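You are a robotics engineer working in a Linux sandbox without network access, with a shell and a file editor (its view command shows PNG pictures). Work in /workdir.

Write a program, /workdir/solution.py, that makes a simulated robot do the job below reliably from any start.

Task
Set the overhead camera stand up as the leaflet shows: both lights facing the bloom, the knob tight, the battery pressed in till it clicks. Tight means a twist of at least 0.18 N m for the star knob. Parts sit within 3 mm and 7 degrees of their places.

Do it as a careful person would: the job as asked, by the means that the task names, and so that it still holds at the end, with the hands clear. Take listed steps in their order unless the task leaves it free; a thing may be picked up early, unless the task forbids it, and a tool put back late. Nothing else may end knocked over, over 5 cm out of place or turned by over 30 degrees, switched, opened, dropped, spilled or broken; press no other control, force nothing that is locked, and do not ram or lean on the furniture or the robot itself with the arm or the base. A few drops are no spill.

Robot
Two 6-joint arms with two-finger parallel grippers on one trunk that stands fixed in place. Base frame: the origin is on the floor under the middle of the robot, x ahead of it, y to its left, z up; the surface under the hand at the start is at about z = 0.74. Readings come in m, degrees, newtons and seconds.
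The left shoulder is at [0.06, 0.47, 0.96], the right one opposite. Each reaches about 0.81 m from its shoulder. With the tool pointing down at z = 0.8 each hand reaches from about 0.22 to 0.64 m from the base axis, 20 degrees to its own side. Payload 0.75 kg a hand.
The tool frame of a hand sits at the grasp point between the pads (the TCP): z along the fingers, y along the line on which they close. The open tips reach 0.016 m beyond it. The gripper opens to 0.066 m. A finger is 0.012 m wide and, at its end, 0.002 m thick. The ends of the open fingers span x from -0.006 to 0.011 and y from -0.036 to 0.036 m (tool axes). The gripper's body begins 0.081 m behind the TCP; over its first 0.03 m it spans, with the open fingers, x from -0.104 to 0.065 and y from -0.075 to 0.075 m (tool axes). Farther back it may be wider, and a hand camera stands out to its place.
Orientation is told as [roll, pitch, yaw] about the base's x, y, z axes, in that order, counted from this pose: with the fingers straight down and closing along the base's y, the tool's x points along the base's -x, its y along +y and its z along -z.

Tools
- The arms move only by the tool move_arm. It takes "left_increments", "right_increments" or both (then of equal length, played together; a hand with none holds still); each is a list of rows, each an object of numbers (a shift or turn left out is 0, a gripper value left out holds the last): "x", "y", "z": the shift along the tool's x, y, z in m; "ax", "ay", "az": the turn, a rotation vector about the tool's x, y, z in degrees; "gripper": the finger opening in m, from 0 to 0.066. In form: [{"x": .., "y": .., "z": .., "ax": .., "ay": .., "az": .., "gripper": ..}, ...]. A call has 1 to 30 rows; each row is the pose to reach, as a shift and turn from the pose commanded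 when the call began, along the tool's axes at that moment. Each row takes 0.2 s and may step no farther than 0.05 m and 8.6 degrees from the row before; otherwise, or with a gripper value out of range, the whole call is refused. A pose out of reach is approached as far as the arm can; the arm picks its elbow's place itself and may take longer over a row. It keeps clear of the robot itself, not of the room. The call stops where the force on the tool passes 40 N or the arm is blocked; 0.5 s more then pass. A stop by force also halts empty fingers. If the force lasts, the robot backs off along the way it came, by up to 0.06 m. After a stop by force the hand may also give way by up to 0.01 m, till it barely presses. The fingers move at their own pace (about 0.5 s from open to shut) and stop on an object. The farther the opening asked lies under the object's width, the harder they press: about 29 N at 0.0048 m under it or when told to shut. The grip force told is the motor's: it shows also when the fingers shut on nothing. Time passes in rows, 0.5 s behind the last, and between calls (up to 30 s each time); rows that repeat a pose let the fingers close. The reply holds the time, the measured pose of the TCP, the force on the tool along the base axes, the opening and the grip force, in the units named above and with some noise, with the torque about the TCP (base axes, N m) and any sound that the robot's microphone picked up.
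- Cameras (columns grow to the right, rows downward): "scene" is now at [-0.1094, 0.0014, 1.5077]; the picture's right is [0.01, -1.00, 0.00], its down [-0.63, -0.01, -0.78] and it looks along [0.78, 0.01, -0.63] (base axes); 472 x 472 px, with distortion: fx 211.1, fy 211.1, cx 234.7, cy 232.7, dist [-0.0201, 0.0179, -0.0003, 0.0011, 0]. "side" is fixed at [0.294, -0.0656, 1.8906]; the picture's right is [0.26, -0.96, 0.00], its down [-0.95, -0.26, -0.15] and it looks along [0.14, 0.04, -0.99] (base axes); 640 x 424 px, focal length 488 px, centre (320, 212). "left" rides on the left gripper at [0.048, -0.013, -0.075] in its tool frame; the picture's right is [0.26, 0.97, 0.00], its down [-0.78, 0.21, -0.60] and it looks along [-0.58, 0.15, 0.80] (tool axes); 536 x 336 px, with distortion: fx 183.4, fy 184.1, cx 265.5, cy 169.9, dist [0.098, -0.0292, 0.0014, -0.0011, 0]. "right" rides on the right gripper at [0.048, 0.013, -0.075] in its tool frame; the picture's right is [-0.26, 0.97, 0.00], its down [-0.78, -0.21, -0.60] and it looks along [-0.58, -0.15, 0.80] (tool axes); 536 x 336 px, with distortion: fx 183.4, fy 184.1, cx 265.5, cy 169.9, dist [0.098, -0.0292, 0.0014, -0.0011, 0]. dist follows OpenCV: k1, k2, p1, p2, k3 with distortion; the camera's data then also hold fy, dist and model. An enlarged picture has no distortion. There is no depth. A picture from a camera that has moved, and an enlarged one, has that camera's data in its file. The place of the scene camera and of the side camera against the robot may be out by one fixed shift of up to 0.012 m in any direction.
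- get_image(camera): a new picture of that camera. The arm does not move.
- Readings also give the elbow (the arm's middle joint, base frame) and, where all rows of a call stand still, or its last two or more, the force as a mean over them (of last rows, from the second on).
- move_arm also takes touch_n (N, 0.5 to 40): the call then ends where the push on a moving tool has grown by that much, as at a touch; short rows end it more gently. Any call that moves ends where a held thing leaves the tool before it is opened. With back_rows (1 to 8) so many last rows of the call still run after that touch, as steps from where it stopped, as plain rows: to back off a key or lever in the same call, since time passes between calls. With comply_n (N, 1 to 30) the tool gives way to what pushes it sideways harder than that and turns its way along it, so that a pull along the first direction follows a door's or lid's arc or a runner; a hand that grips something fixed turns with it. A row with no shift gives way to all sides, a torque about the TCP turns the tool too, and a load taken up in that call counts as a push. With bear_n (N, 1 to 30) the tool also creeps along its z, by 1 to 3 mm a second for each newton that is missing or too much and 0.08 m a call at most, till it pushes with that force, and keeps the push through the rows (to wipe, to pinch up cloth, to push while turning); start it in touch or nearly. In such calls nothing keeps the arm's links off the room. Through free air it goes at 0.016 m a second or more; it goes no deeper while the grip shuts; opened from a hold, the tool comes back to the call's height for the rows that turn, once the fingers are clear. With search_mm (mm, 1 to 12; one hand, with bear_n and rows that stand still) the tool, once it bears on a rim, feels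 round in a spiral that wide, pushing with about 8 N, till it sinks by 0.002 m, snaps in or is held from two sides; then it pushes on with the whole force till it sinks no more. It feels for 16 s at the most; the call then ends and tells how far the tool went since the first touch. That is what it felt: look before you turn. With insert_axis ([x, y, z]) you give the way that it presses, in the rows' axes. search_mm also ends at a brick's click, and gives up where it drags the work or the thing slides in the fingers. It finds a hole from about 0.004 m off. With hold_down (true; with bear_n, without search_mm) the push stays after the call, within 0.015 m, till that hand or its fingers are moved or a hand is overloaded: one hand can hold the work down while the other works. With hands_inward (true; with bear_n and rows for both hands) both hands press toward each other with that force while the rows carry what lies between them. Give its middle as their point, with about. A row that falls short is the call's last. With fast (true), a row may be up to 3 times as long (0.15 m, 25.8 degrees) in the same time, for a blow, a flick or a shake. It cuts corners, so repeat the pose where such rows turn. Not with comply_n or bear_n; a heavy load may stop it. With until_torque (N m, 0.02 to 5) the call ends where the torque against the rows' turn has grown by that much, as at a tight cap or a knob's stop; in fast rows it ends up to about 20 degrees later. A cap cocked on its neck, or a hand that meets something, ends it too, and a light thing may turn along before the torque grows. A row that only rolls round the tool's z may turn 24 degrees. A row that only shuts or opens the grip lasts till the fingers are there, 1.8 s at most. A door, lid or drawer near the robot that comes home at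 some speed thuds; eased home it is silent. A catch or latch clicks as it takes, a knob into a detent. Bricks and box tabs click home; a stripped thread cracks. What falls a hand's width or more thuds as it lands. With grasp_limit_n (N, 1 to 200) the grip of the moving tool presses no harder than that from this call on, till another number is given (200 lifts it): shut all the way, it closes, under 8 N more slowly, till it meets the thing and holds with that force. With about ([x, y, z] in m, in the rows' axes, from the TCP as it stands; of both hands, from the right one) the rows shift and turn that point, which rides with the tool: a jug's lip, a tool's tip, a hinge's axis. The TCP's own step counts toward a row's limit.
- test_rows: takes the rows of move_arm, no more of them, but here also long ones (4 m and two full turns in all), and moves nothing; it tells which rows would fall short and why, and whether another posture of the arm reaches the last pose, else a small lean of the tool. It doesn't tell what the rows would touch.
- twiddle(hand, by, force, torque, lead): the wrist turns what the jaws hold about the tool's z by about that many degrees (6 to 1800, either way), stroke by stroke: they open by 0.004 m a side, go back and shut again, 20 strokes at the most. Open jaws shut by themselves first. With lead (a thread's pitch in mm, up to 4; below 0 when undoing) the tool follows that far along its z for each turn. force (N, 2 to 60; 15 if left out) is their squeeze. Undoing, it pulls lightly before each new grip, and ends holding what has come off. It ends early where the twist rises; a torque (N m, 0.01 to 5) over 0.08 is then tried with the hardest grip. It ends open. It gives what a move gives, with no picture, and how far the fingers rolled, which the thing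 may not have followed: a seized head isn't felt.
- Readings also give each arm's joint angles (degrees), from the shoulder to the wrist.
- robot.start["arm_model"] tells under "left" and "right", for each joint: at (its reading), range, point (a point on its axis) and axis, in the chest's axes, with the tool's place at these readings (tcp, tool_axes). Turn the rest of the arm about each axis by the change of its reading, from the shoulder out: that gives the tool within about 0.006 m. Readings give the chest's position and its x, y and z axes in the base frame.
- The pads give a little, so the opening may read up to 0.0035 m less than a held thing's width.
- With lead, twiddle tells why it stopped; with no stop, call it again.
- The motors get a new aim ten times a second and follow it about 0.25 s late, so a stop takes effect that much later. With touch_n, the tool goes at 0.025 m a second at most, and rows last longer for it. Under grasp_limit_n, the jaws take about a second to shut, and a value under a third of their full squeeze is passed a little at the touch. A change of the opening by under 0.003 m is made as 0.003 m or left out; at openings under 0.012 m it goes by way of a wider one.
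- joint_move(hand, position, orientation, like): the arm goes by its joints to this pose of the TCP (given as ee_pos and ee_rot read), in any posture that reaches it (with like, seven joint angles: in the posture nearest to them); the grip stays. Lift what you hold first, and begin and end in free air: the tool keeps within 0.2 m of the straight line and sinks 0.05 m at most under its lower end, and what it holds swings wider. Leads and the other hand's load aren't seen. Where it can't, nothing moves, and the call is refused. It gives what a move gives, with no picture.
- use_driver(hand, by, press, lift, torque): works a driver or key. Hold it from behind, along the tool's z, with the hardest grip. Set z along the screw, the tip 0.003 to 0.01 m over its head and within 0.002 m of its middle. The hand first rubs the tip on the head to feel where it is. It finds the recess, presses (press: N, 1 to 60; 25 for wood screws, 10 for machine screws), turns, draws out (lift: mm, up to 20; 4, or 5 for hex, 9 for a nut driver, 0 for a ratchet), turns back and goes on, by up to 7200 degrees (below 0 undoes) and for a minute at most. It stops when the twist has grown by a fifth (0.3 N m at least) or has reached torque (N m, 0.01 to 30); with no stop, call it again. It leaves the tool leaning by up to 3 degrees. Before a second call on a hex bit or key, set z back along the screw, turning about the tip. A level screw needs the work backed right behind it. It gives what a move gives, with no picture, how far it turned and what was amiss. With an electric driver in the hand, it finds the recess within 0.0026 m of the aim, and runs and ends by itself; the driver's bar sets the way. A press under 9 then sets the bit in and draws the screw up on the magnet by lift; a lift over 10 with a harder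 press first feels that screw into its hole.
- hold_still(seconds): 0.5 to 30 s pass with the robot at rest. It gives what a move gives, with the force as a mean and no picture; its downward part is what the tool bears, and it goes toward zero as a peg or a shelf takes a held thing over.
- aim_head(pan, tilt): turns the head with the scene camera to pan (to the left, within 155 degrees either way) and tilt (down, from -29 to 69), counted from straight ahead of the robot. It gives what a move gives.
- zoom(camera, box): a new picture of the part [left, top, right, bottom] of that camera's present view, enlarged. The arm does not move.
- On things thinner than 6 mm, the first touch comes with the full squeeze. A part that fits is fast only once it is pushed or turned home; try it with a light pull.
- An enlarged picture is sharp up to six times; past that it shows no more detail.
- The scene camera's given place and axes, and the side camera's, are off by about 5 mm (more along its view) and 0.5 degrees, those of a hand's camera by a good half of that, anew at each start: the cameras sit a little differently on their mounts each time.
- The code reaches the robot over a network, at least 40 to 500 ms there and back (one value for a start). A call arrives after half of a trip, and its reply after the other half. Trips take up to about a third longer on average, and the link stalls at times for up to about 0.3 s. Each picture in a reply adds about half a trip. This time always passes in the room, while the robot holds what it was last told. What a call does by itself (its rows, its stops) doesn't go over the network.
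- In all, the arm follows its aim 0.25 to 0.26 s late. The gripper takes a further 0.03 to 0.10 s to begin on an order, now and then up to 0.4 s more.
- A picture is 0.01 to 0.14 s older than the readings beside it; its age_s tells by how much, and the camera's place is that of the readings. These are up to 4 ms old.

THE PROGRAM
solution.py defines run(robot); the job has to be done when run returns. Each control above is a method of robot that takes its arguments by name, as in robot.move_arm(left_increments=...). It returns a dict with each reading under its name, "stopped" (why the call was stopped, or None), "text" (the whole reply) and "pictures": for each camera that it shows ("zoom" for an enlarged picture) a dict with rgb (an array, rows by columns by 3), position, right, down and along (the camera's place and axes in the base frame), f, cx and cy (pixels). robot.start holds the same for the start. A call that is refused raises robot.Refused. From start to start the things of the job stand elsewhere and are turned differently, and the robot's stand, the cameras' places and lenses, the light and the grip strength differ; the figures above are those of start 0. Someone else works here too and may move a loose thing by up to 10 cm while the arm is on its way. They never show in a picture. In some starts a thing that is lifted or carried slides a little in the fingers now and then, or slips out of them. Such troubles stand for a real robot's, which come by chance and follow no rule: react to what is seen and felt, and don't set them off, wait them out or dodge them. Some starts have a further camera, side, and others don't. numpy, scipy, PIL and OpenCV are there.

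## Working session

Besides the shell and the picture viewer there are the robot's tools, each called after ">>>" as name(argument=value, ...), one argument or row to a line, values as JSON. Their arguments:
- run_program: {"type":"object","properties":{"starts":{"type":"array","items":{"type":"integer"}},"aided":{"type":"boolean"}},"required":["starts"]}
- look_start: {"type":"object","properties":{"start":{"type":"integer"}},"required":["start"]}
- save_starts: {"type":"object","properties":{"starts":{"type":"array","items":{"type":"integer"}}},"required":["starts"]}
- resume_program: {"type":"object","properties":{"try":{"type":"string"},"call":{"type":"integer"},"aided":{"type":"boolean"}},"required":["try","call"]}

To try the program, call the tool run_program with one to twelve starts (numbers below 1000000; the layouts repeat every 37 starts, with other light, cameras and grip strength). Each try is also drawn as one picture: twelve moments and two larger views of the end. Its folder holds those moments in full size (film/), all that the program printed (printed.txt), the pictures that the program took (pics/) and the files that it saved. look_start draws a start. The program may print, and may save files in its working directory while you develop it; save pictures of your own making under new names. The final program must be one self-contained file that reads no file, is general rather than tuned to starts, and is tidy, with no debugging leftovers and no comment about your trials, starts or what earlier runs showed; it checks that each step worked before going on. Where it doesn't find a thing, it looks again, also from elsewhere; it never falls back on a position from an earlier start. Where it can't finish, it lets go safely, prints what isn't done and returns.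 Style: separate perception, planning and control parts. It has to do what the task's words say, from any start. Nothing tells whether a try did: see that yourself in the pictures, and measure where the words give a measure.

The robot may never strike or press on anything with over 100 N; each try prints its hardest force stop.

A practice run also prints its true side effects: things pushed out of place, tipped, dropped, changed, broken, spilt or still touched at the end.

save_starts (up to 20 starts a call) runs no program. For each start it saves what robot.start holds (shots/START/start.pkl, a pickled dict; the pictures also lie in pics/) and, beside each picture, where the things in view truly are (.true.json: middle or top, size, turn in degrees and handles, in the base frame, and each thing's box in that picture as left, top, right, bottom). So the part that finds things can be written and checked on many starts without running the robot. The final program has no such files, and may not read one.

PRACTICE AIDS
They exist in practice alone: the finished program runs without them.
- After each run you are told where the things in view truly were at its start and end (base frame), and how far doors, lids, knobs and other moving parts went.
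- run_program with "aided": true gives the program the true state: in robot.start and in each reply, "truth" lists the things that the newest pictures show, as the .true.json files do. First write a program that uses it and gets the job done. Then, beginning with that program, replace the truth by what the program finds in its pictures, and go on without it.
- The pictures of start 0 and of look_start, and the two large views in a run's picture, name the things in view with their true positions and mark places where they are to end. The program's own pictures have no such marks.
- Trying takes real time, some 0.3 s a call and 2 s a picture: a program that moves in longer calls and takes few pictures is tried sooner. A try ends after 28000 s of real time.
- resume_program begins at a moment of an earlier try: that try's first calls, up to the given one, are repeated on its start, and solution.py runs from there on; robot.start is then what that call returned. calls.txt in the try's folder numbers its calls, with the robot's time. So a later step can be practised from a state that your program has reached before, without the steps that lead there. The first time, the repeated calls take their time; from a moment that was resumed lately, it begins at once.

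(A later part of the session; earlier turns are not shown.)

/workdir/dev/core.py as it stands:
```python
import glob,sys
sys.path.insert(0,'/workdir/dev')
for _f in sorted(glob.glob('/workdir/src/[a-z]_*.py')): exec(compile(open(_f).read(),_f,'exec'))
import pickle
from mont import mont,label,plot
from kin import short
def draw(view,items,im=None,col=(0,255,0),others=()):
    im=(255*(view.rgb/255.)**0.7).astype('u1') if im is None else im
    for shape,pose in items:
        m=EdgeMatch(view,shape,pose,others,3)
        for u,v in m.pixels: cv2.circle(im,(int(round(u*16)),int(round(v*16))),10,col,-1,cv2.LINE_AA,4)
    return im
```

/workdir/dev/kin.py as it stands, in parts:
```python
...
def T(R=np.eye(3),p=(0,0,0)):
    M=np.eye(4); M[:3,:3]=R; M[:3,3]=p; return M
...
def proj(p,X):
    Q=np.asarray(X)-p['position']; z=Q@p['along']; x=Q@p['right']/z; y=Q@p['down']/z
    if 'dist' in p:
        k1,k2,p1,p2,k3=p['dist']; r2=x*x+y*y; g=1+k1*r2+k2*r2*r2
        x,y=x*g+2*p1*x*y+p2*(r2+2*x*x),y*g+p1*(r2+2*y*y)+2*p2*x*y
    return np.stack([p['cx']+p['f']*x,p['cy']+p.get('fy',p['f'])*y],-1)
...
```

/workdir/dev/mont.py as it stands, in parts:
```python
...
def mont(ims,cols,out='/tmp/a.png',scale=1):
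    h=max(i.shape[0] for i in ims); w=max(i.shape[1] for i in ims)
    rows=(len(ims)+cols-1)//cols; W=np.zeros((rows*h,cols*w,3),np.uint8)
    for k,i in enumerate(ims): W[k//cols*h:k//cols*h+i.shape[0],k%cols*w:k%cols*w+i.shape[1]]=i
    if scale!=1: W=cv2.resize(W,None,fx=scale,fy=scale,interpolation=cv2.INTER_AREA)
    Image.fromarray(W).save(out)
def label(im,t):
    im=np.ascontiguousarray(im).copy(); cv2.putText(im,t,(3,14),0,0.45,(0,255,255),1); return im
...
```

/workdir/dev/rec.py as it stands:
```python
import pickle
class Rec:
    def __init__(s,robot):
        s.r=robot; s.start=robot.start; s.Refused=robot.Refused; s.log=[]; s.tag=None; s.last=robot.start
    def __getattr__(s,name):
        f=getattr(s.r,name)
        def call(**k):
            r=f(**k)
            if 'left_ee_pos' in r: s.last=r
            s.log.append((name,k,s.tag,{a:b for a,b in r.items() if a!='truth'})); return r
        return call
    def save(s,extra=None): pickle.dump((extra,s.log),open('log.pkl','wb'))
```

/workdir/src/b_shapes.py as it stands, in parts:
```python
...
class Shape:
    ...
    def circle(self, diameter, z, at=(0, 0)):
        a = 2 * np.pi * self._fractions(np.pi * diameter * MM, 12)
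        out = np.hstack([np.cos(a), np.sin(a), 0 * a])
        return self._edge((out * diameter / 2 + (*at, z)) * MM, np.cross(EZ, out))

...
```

```bash
cd /workdir && sed -n 241,250p runs/014_start9/calls.txt | tr '\n' ';'; cat runs/015_start9/log.txt | cut -c1-260
```

```text
241 417.0 s get_image;242 418.8 s move_arm;243 418.9 s get_image;244 419.0 s get_image;245 420.9 s move_arm;246 420.9 s get_image;247 421.1 s get_image;248 421.2 s zoom;249 421.3 s zoom;250 467.4 s twiddle;resync [  78.52  -59.75   36.75   -0.04   23.19 -109.23] [ 0.01  0.01  0.    0.   -0.02  0.11]
  jm t 421.9 [353.4   45.18 949.8 ] F [0.  1.4 6.7] T [-0.06  0.09  0.01] gap 0.0305 | None |  | 
shut t 430.3 [352.78  46.17 944.18] F [-0.4  1.1  3.2] T [-0.07  0.12 -0.02] gap 0.0311 | None |  | 
turn t 436.6 [353.51  45.75 943.52] F [-0.7  1.   3.2] T [ 0.03 -0.07  0.05] gap 0.0309 | None |  | 
131.10049271884 ([0.354, 0.047, 0.93], -125.0, 0, [0.917, 0.944], 4)
shut t 445.1 [352.89  46.55 940.9 ] F [ 2.7 -3.4  3.5] T [0.11 0.13 0.01] gap 0.0309 | None |  | 
turn t 450.1 [353.38  47.04 940.81] F [-3.5  5.6 -0.2] T [-0.15 -0.14  0.01] gap 0.0308 | None |  | 
130.9266533987938 ([0.354, 0.048, 0.929], -62.0, 1, [0.916, 0.943], 5)
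shut t 458.6 [352.9   46.43 940.55] F [-2.1  3.3  0.6] T [-0.08 -0.04 -0.01] gap 0.0307 | None |  | 
turn t 464.1 [353.9   46.55 940.3 ] F [ 2.9 -5.   5. ] T [0.22 0.1  0.06] gap 0.0305 | None |  | 
131.19912587252645 ([0.353, 0.048, 0.929], 3.0, 0, [0.915, 0.942], 4)
shut t 472.8 [352.89  46.53 940.64] F [-4.5  6.4  0.1] T [-0.14 -0.12 -0.02] gap 0.0304 | None |  | 
turn t 478.3 [353.5   46.15 939.9 ] F [-1.9  3.1 -0.4] T [-0.23 -0.19  0.03] gap 0.0302 | None |  | 
131.05340438129537 ([0.354, 0.047, 0.928], 67.0, 0, [0.914, 0.941], 4)
shut t 486.9 [352.3   46.51 939.45] F [-4.1  7.2 -0.3] T [-0.14 -0.12 -0.01] gap 0.0302 | None |  | 
turn t 491.9 [353.29  46.74 939.21] F [-3.7  7.8  0. ] T [-0.08 -0.2   0.05] gap 0.0302 | None |  | 
130.6771008030113 ([0.354, 0.048, 0.927], 129.0, 0, [0.913, 0.941], 4)
shut t 500.5 [353.19  46.64 938.52] F [-3.5  5.4  0.2] T [-0.18 -0.18 -0.02] gap 0.0302 | None |  | 
turn t 505.7 [353.5   46.55 938.21] F [-1.   1.5 -0.3] T [-0.13 -0.16  0.05] gap 0.0302 | None |  | 
131.06821489664998 ([0.354, 0.048, 0.926], -171.0, 0, [0.912, 0.94], 2)
shut t 514.4 [352.9   46.42 938.44] F [-3.3  5.7  0.1] T [-0.19 -0.17 -0.02] gap 0.0302 | None |  | 
turn t 519.2 [354.01  46.45 938.2 ] F [ 2.6 -4.9  1.8] T [ 0.19  0.11 -0.12] gap 0.0305 | stopped in row 17 (left hand): the torque grew by the amount asked; the commanded pose is now the measured one | stopped in row 17 (left hand): the torque grew by the amo
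62.30163059503168 ([0.353, 0.047, 0.925], -41.0, 0, [0.912, 0.939], 0)
more t 522.1 [354.01  46.54 938.3 ] F [-2.7  4.9  0.6] T [-0.26 -0.21  0.01] gap 0.0298 | None |  | 
   62.89906815742593 0.9025624376057486 ([0.353, 0.047, 0.925], -42.0, 0, [0.912, 0.939], 0)
more t 523.8 [354.11  46.44 938.21] F [ 4.  -5.7  1.2] T [0.3  0.   0.03] gap 0.0298 | None |  | 
   64.61998367268845 0.6816469223432278 ([0.353, 0.047, 0.925], -44.0, 0, [0.912, 0.939], 0)
more t 525.5 [354.21  46.44 938.21] F [-2.8  4.   0.4] T [-0.25 -0.22  0.08] gap 0.0298 | None |  | 
   65.71295575612315 1.0886748389085168 ([0.353, 0.047, 0.925], -45.0, 0, [0.912, 0.939], 0)
more t 527.2 [354.21  46.44 938.21] F [ 2.  -3.6  0.4] T [-0.09 -0.14  0.28] gap 0.0298 | None |  | 
   66.6199440858643 1.681686509167363 ([0.353, 0.047, 0.925], -46.0, 0, [0.912, 0.939], 0)
more t 528.9 [354.31  46.45 938.19] F [-1.9  2.7 -0.2] T [-0.14 -0.24  0.3 ] gap 0.0298 | None |  | 
   67.79585210003121 2.00577849500045 ([0.354, 0.047, 0.925], -47.0, 0, [0.912, 0.939], 0)
more t 530.5 [354.31  46.45 938.2 ] F [-2.5  3.   0.4] T [-0.15 -0.26  0.3 ] gap 0.0298 | None |  | 
   69.38759928093286 1.914031314098788 ([0.354, 0.047, 0.925], -49.0, 0, [0.912, 0.939], 0)
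more t 532.2 [354.42  46.35 938.2 ] F [-3.1  3.6  0.2] T [-0.18 -0.25  0.36] gap 0.0298 | None |  | 
   70.59177216718014 2.2098584278515117 ([0.354, 0.047, 0.925], -50.0, 0, [0.912, 0.939], 0)
more t 533.9 [354.41  46.45 938.2 ] F [ 3.  -5.1  0.6] T [-0.05 -0.14  0.32] gap 0.0298 | None |  | 
   72.30376794138562 1.9978626536460307 ([0.354, 0.047, 0.925], -51.0, 0, [0.912, 0.939], 0)
more t 535.6 [354.42  46.35 938.2 ] F [-0.8  2.8 -0.2] T [-0.12 -0.21  0.39] gap 0.0298 | None |  | 
   73.48373616920613 2.3178944258255116 ([0.354, 0.047, 0.925], -53.0, 0, [0.912, 0.939], 0)
more t 537.3 [354.51  46.35 938.2 ] F [-2.4  1.9  0.7] T [-0.11 -0.21  0.43] gap 0.0298 | None |  | 
   75.09489862228807 2.206731972743569 ([0.354, 0.047, 0.925], -54.0, 0, [0.912, 0.939], 0)
more t 539.0 [354.51  46.35 938.2 ] F [ 2.  -3.8  0.9] T [-0.04 -0.11  0.46] gap 0.0298 | None |  | 
   76.3883870166815 2.413243578350131 ([0.354, 0.047, 0.925], -56.0, 0, [0.912, 0.939], 0)
resync [-0.03 -0.1   0.17 -0.04 -0.08  2.41] [ 0.03 -0.03  0.05 -0.09 -0.06  0.24]
  jm t 540.6 [354.52  46.34 938.22] F [-0.3  1.5  7.1] T [-0.01  0.    0.08] gap 0.0298 | None |  | 
open t 542.0 [354.32  46.43 935.33] F [-0.5  0.8  2.5] T [0.03 0.03 0.03] gap 0.0559 | None |  | 
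saved s4 calls 121
[{'name': 'microphone', 'centre': [0.389, -0.124, 0.769], 'size': [0.021, 0.021, 0.06], 'yaw': -89.0, 'tilt': 91, 'foot_top_z': [0.753, 0.784]}, {'name': 'star knob', 'centre': [0.353, 0.047, 0.925], 'size': [0.032, 0.032, 0.027], 'yaw': -55.0, 'tilt': 0, 'foo
```

```bash
cd /workdir
cat > /tmp/c.py <<'E'
import sys; sys.path.insert(0,'/workdir/dev')
from core import *
from kin import proj
import json
np.set_printoptions(precision=2,suppress=True,linewidth=200)
from collections import defaultdict
D=defaultdict(list); ims=[]
for s in list(range(47))+[1000,1001,1002,1003,50001,50002,700001,700002]:
    d=pickle.load(open(f'/workdir/shots/{s}/start.pkl','rb'))
    for cam in ('scene','side','left','right'):
        if cam not in d['pictures']: continue
        im=d['pictures'][cam]['rgb'].astype(float)+4
        a=np.log(im[...,0]/im[...,1]); b=np.log(im[...,2]/im[...,1]); m=(a>0.05)&(a<0.4)&(b<-0.15)&(b>-0.8)&(im[...,1]>50)
        D[cam].append([np.median(a[m]),np.median(b[m]),np.median(im[...,1][m]),m.mean()])
    if s<48 and s%2==0: ims.append(label(d['pictures']['side']['rgb'][20:330,60:600],str(s)))
for c in D: print(c,np.percentile(D[c],(0,10,50,90,100),axis=0).T.round(2).tolist())
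mont(ims,4,scale=0.85)
E
python3 /tmp/c.py
```

```text
scene [[0.09, 0.14, 0.16, 0.18, 0.19], [-0.34, -0.32, -0.31, -0.29, -0.27], [98.0, 109.8, 132.0, 147.2, 159.0], [0.12, 0.15, 0.19, 0.26, 0.33]]
side [[0.14, 0.15, 0.18, 0.2, 0.29], [-0.41, -0.38, -0.36, -0.33, -0.3], [84.0, 114.4, 124.0, 139.8, 155.0], [0.36, 0.39, 0.47, 0.54, 0.58]]
left [[0.08, 0.14, 0.18, 0.21, 0.29], [-0.41, -0.39, -0.36, -0.32, -0.3], [105.0, 123.0, 138.0, 152.6, 170.0], [0.37, 0.46, 0.51, 0.55, 0.62]]
right [[0.12, 0.15, 0.18, 0.21, 0.24], [-0.43, -0.4, -0.36, -0.33, -0.3], [106.0, 115.0, 128.0, 138.6, 150.0], [0.31, 0.35, 0.4, 0.46, 0.59]]
```

View /tmp/a.png

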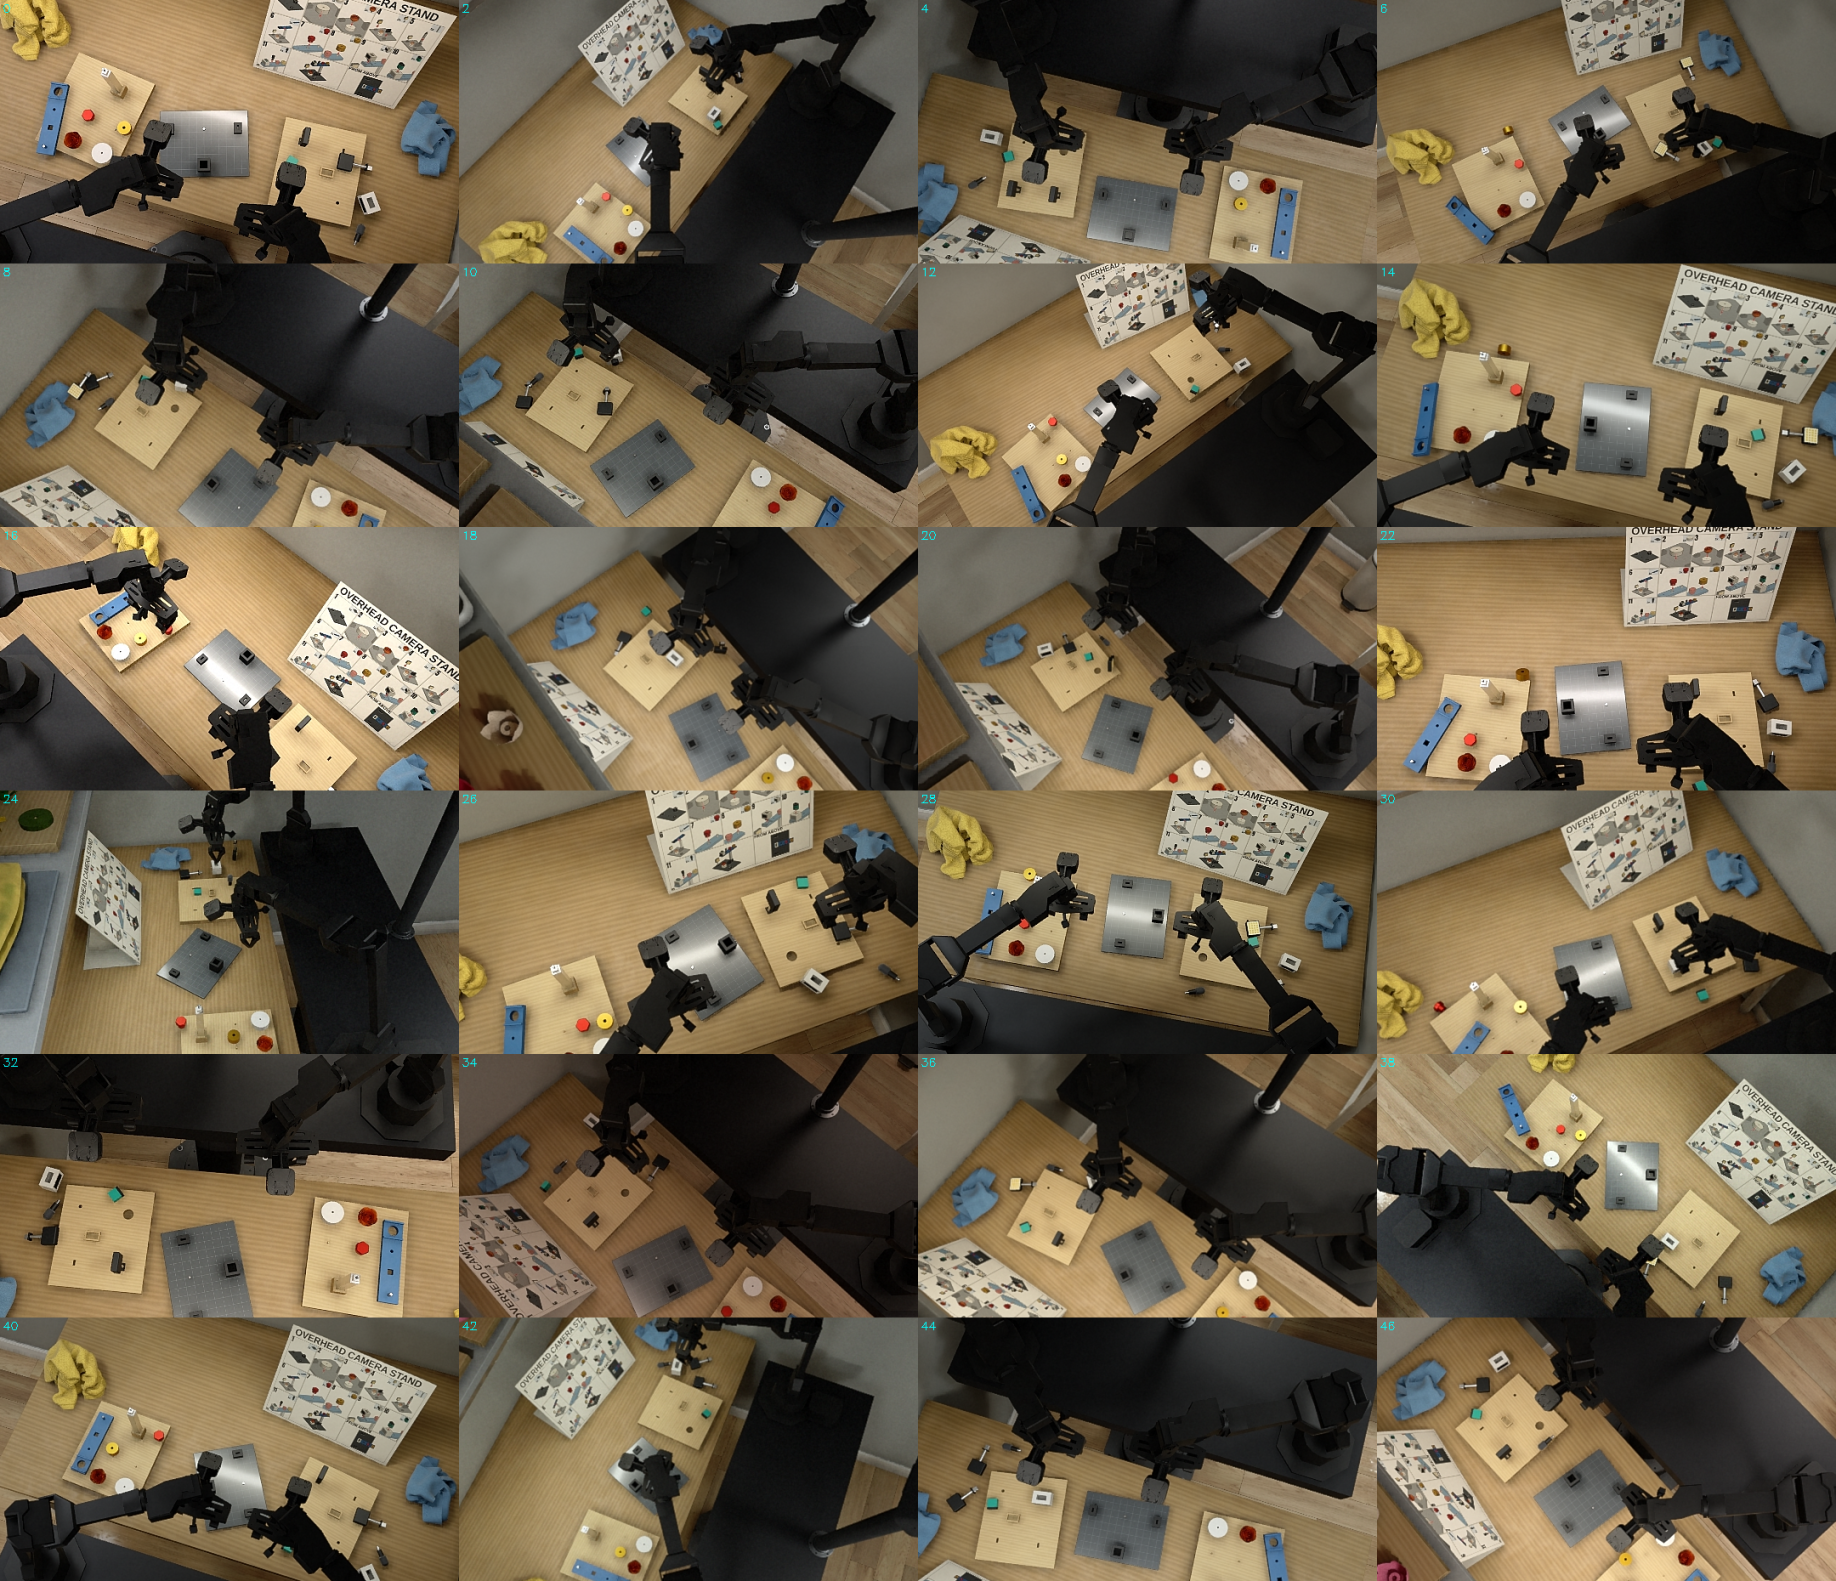

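```bash
cd /workdir && cat > /tmp/c.py <<'E'
import sys; sys.path.insert(0,'/workdir/dev')
from core import *
from kin import proj
ims=[]; H=[]
for s in range(37):
    d=pickle.load(open(f'/workdir/shots/{s}/start.pkl','rb')); H.append(d['head pan, tilt']+list(d['pictures']['scene']['position'])+d['chest position'])
print(np.min(H,0).round(2),np.max(H,0).round(2))
for s,cam in ((24,'side'),(20,'side'),(34,'side'),(10,'scene')):
    d=pickle.load(open(f'/workdir/shots/{s}/start.pkl','rb')); p=d['pictures'][cam]; im=(255*(p['rgb']/255.)**0.45).astype('u1').copy()
    for z,col in ((0.83,(255,0,0)),(0.74,(0,255,0))):
        for x in (0.10,0.15,0.2):
            for y in np.arange(-0.6,0.61,0.05):
                cv2.circle(im,tuple(np.round(proj(p,np.array([x,y,z]))).astype(int)),1,col,-1)
    ims.append(im)
mont(ims,2,scale=1.2)
E
python3 /tmp/c.py
```

```text
[-9.00e+00  3.92e+01 -1.40e-01 -1.00e-02  1.47e+00 -0.00e+00 -0.00e+00
  9.60e-01] [ 1.24e+01  6.27e+01 -1.10e-01  2.00e-02  1.51e+00  0.00e+00  0.00e+00
  9.60e-01]
```

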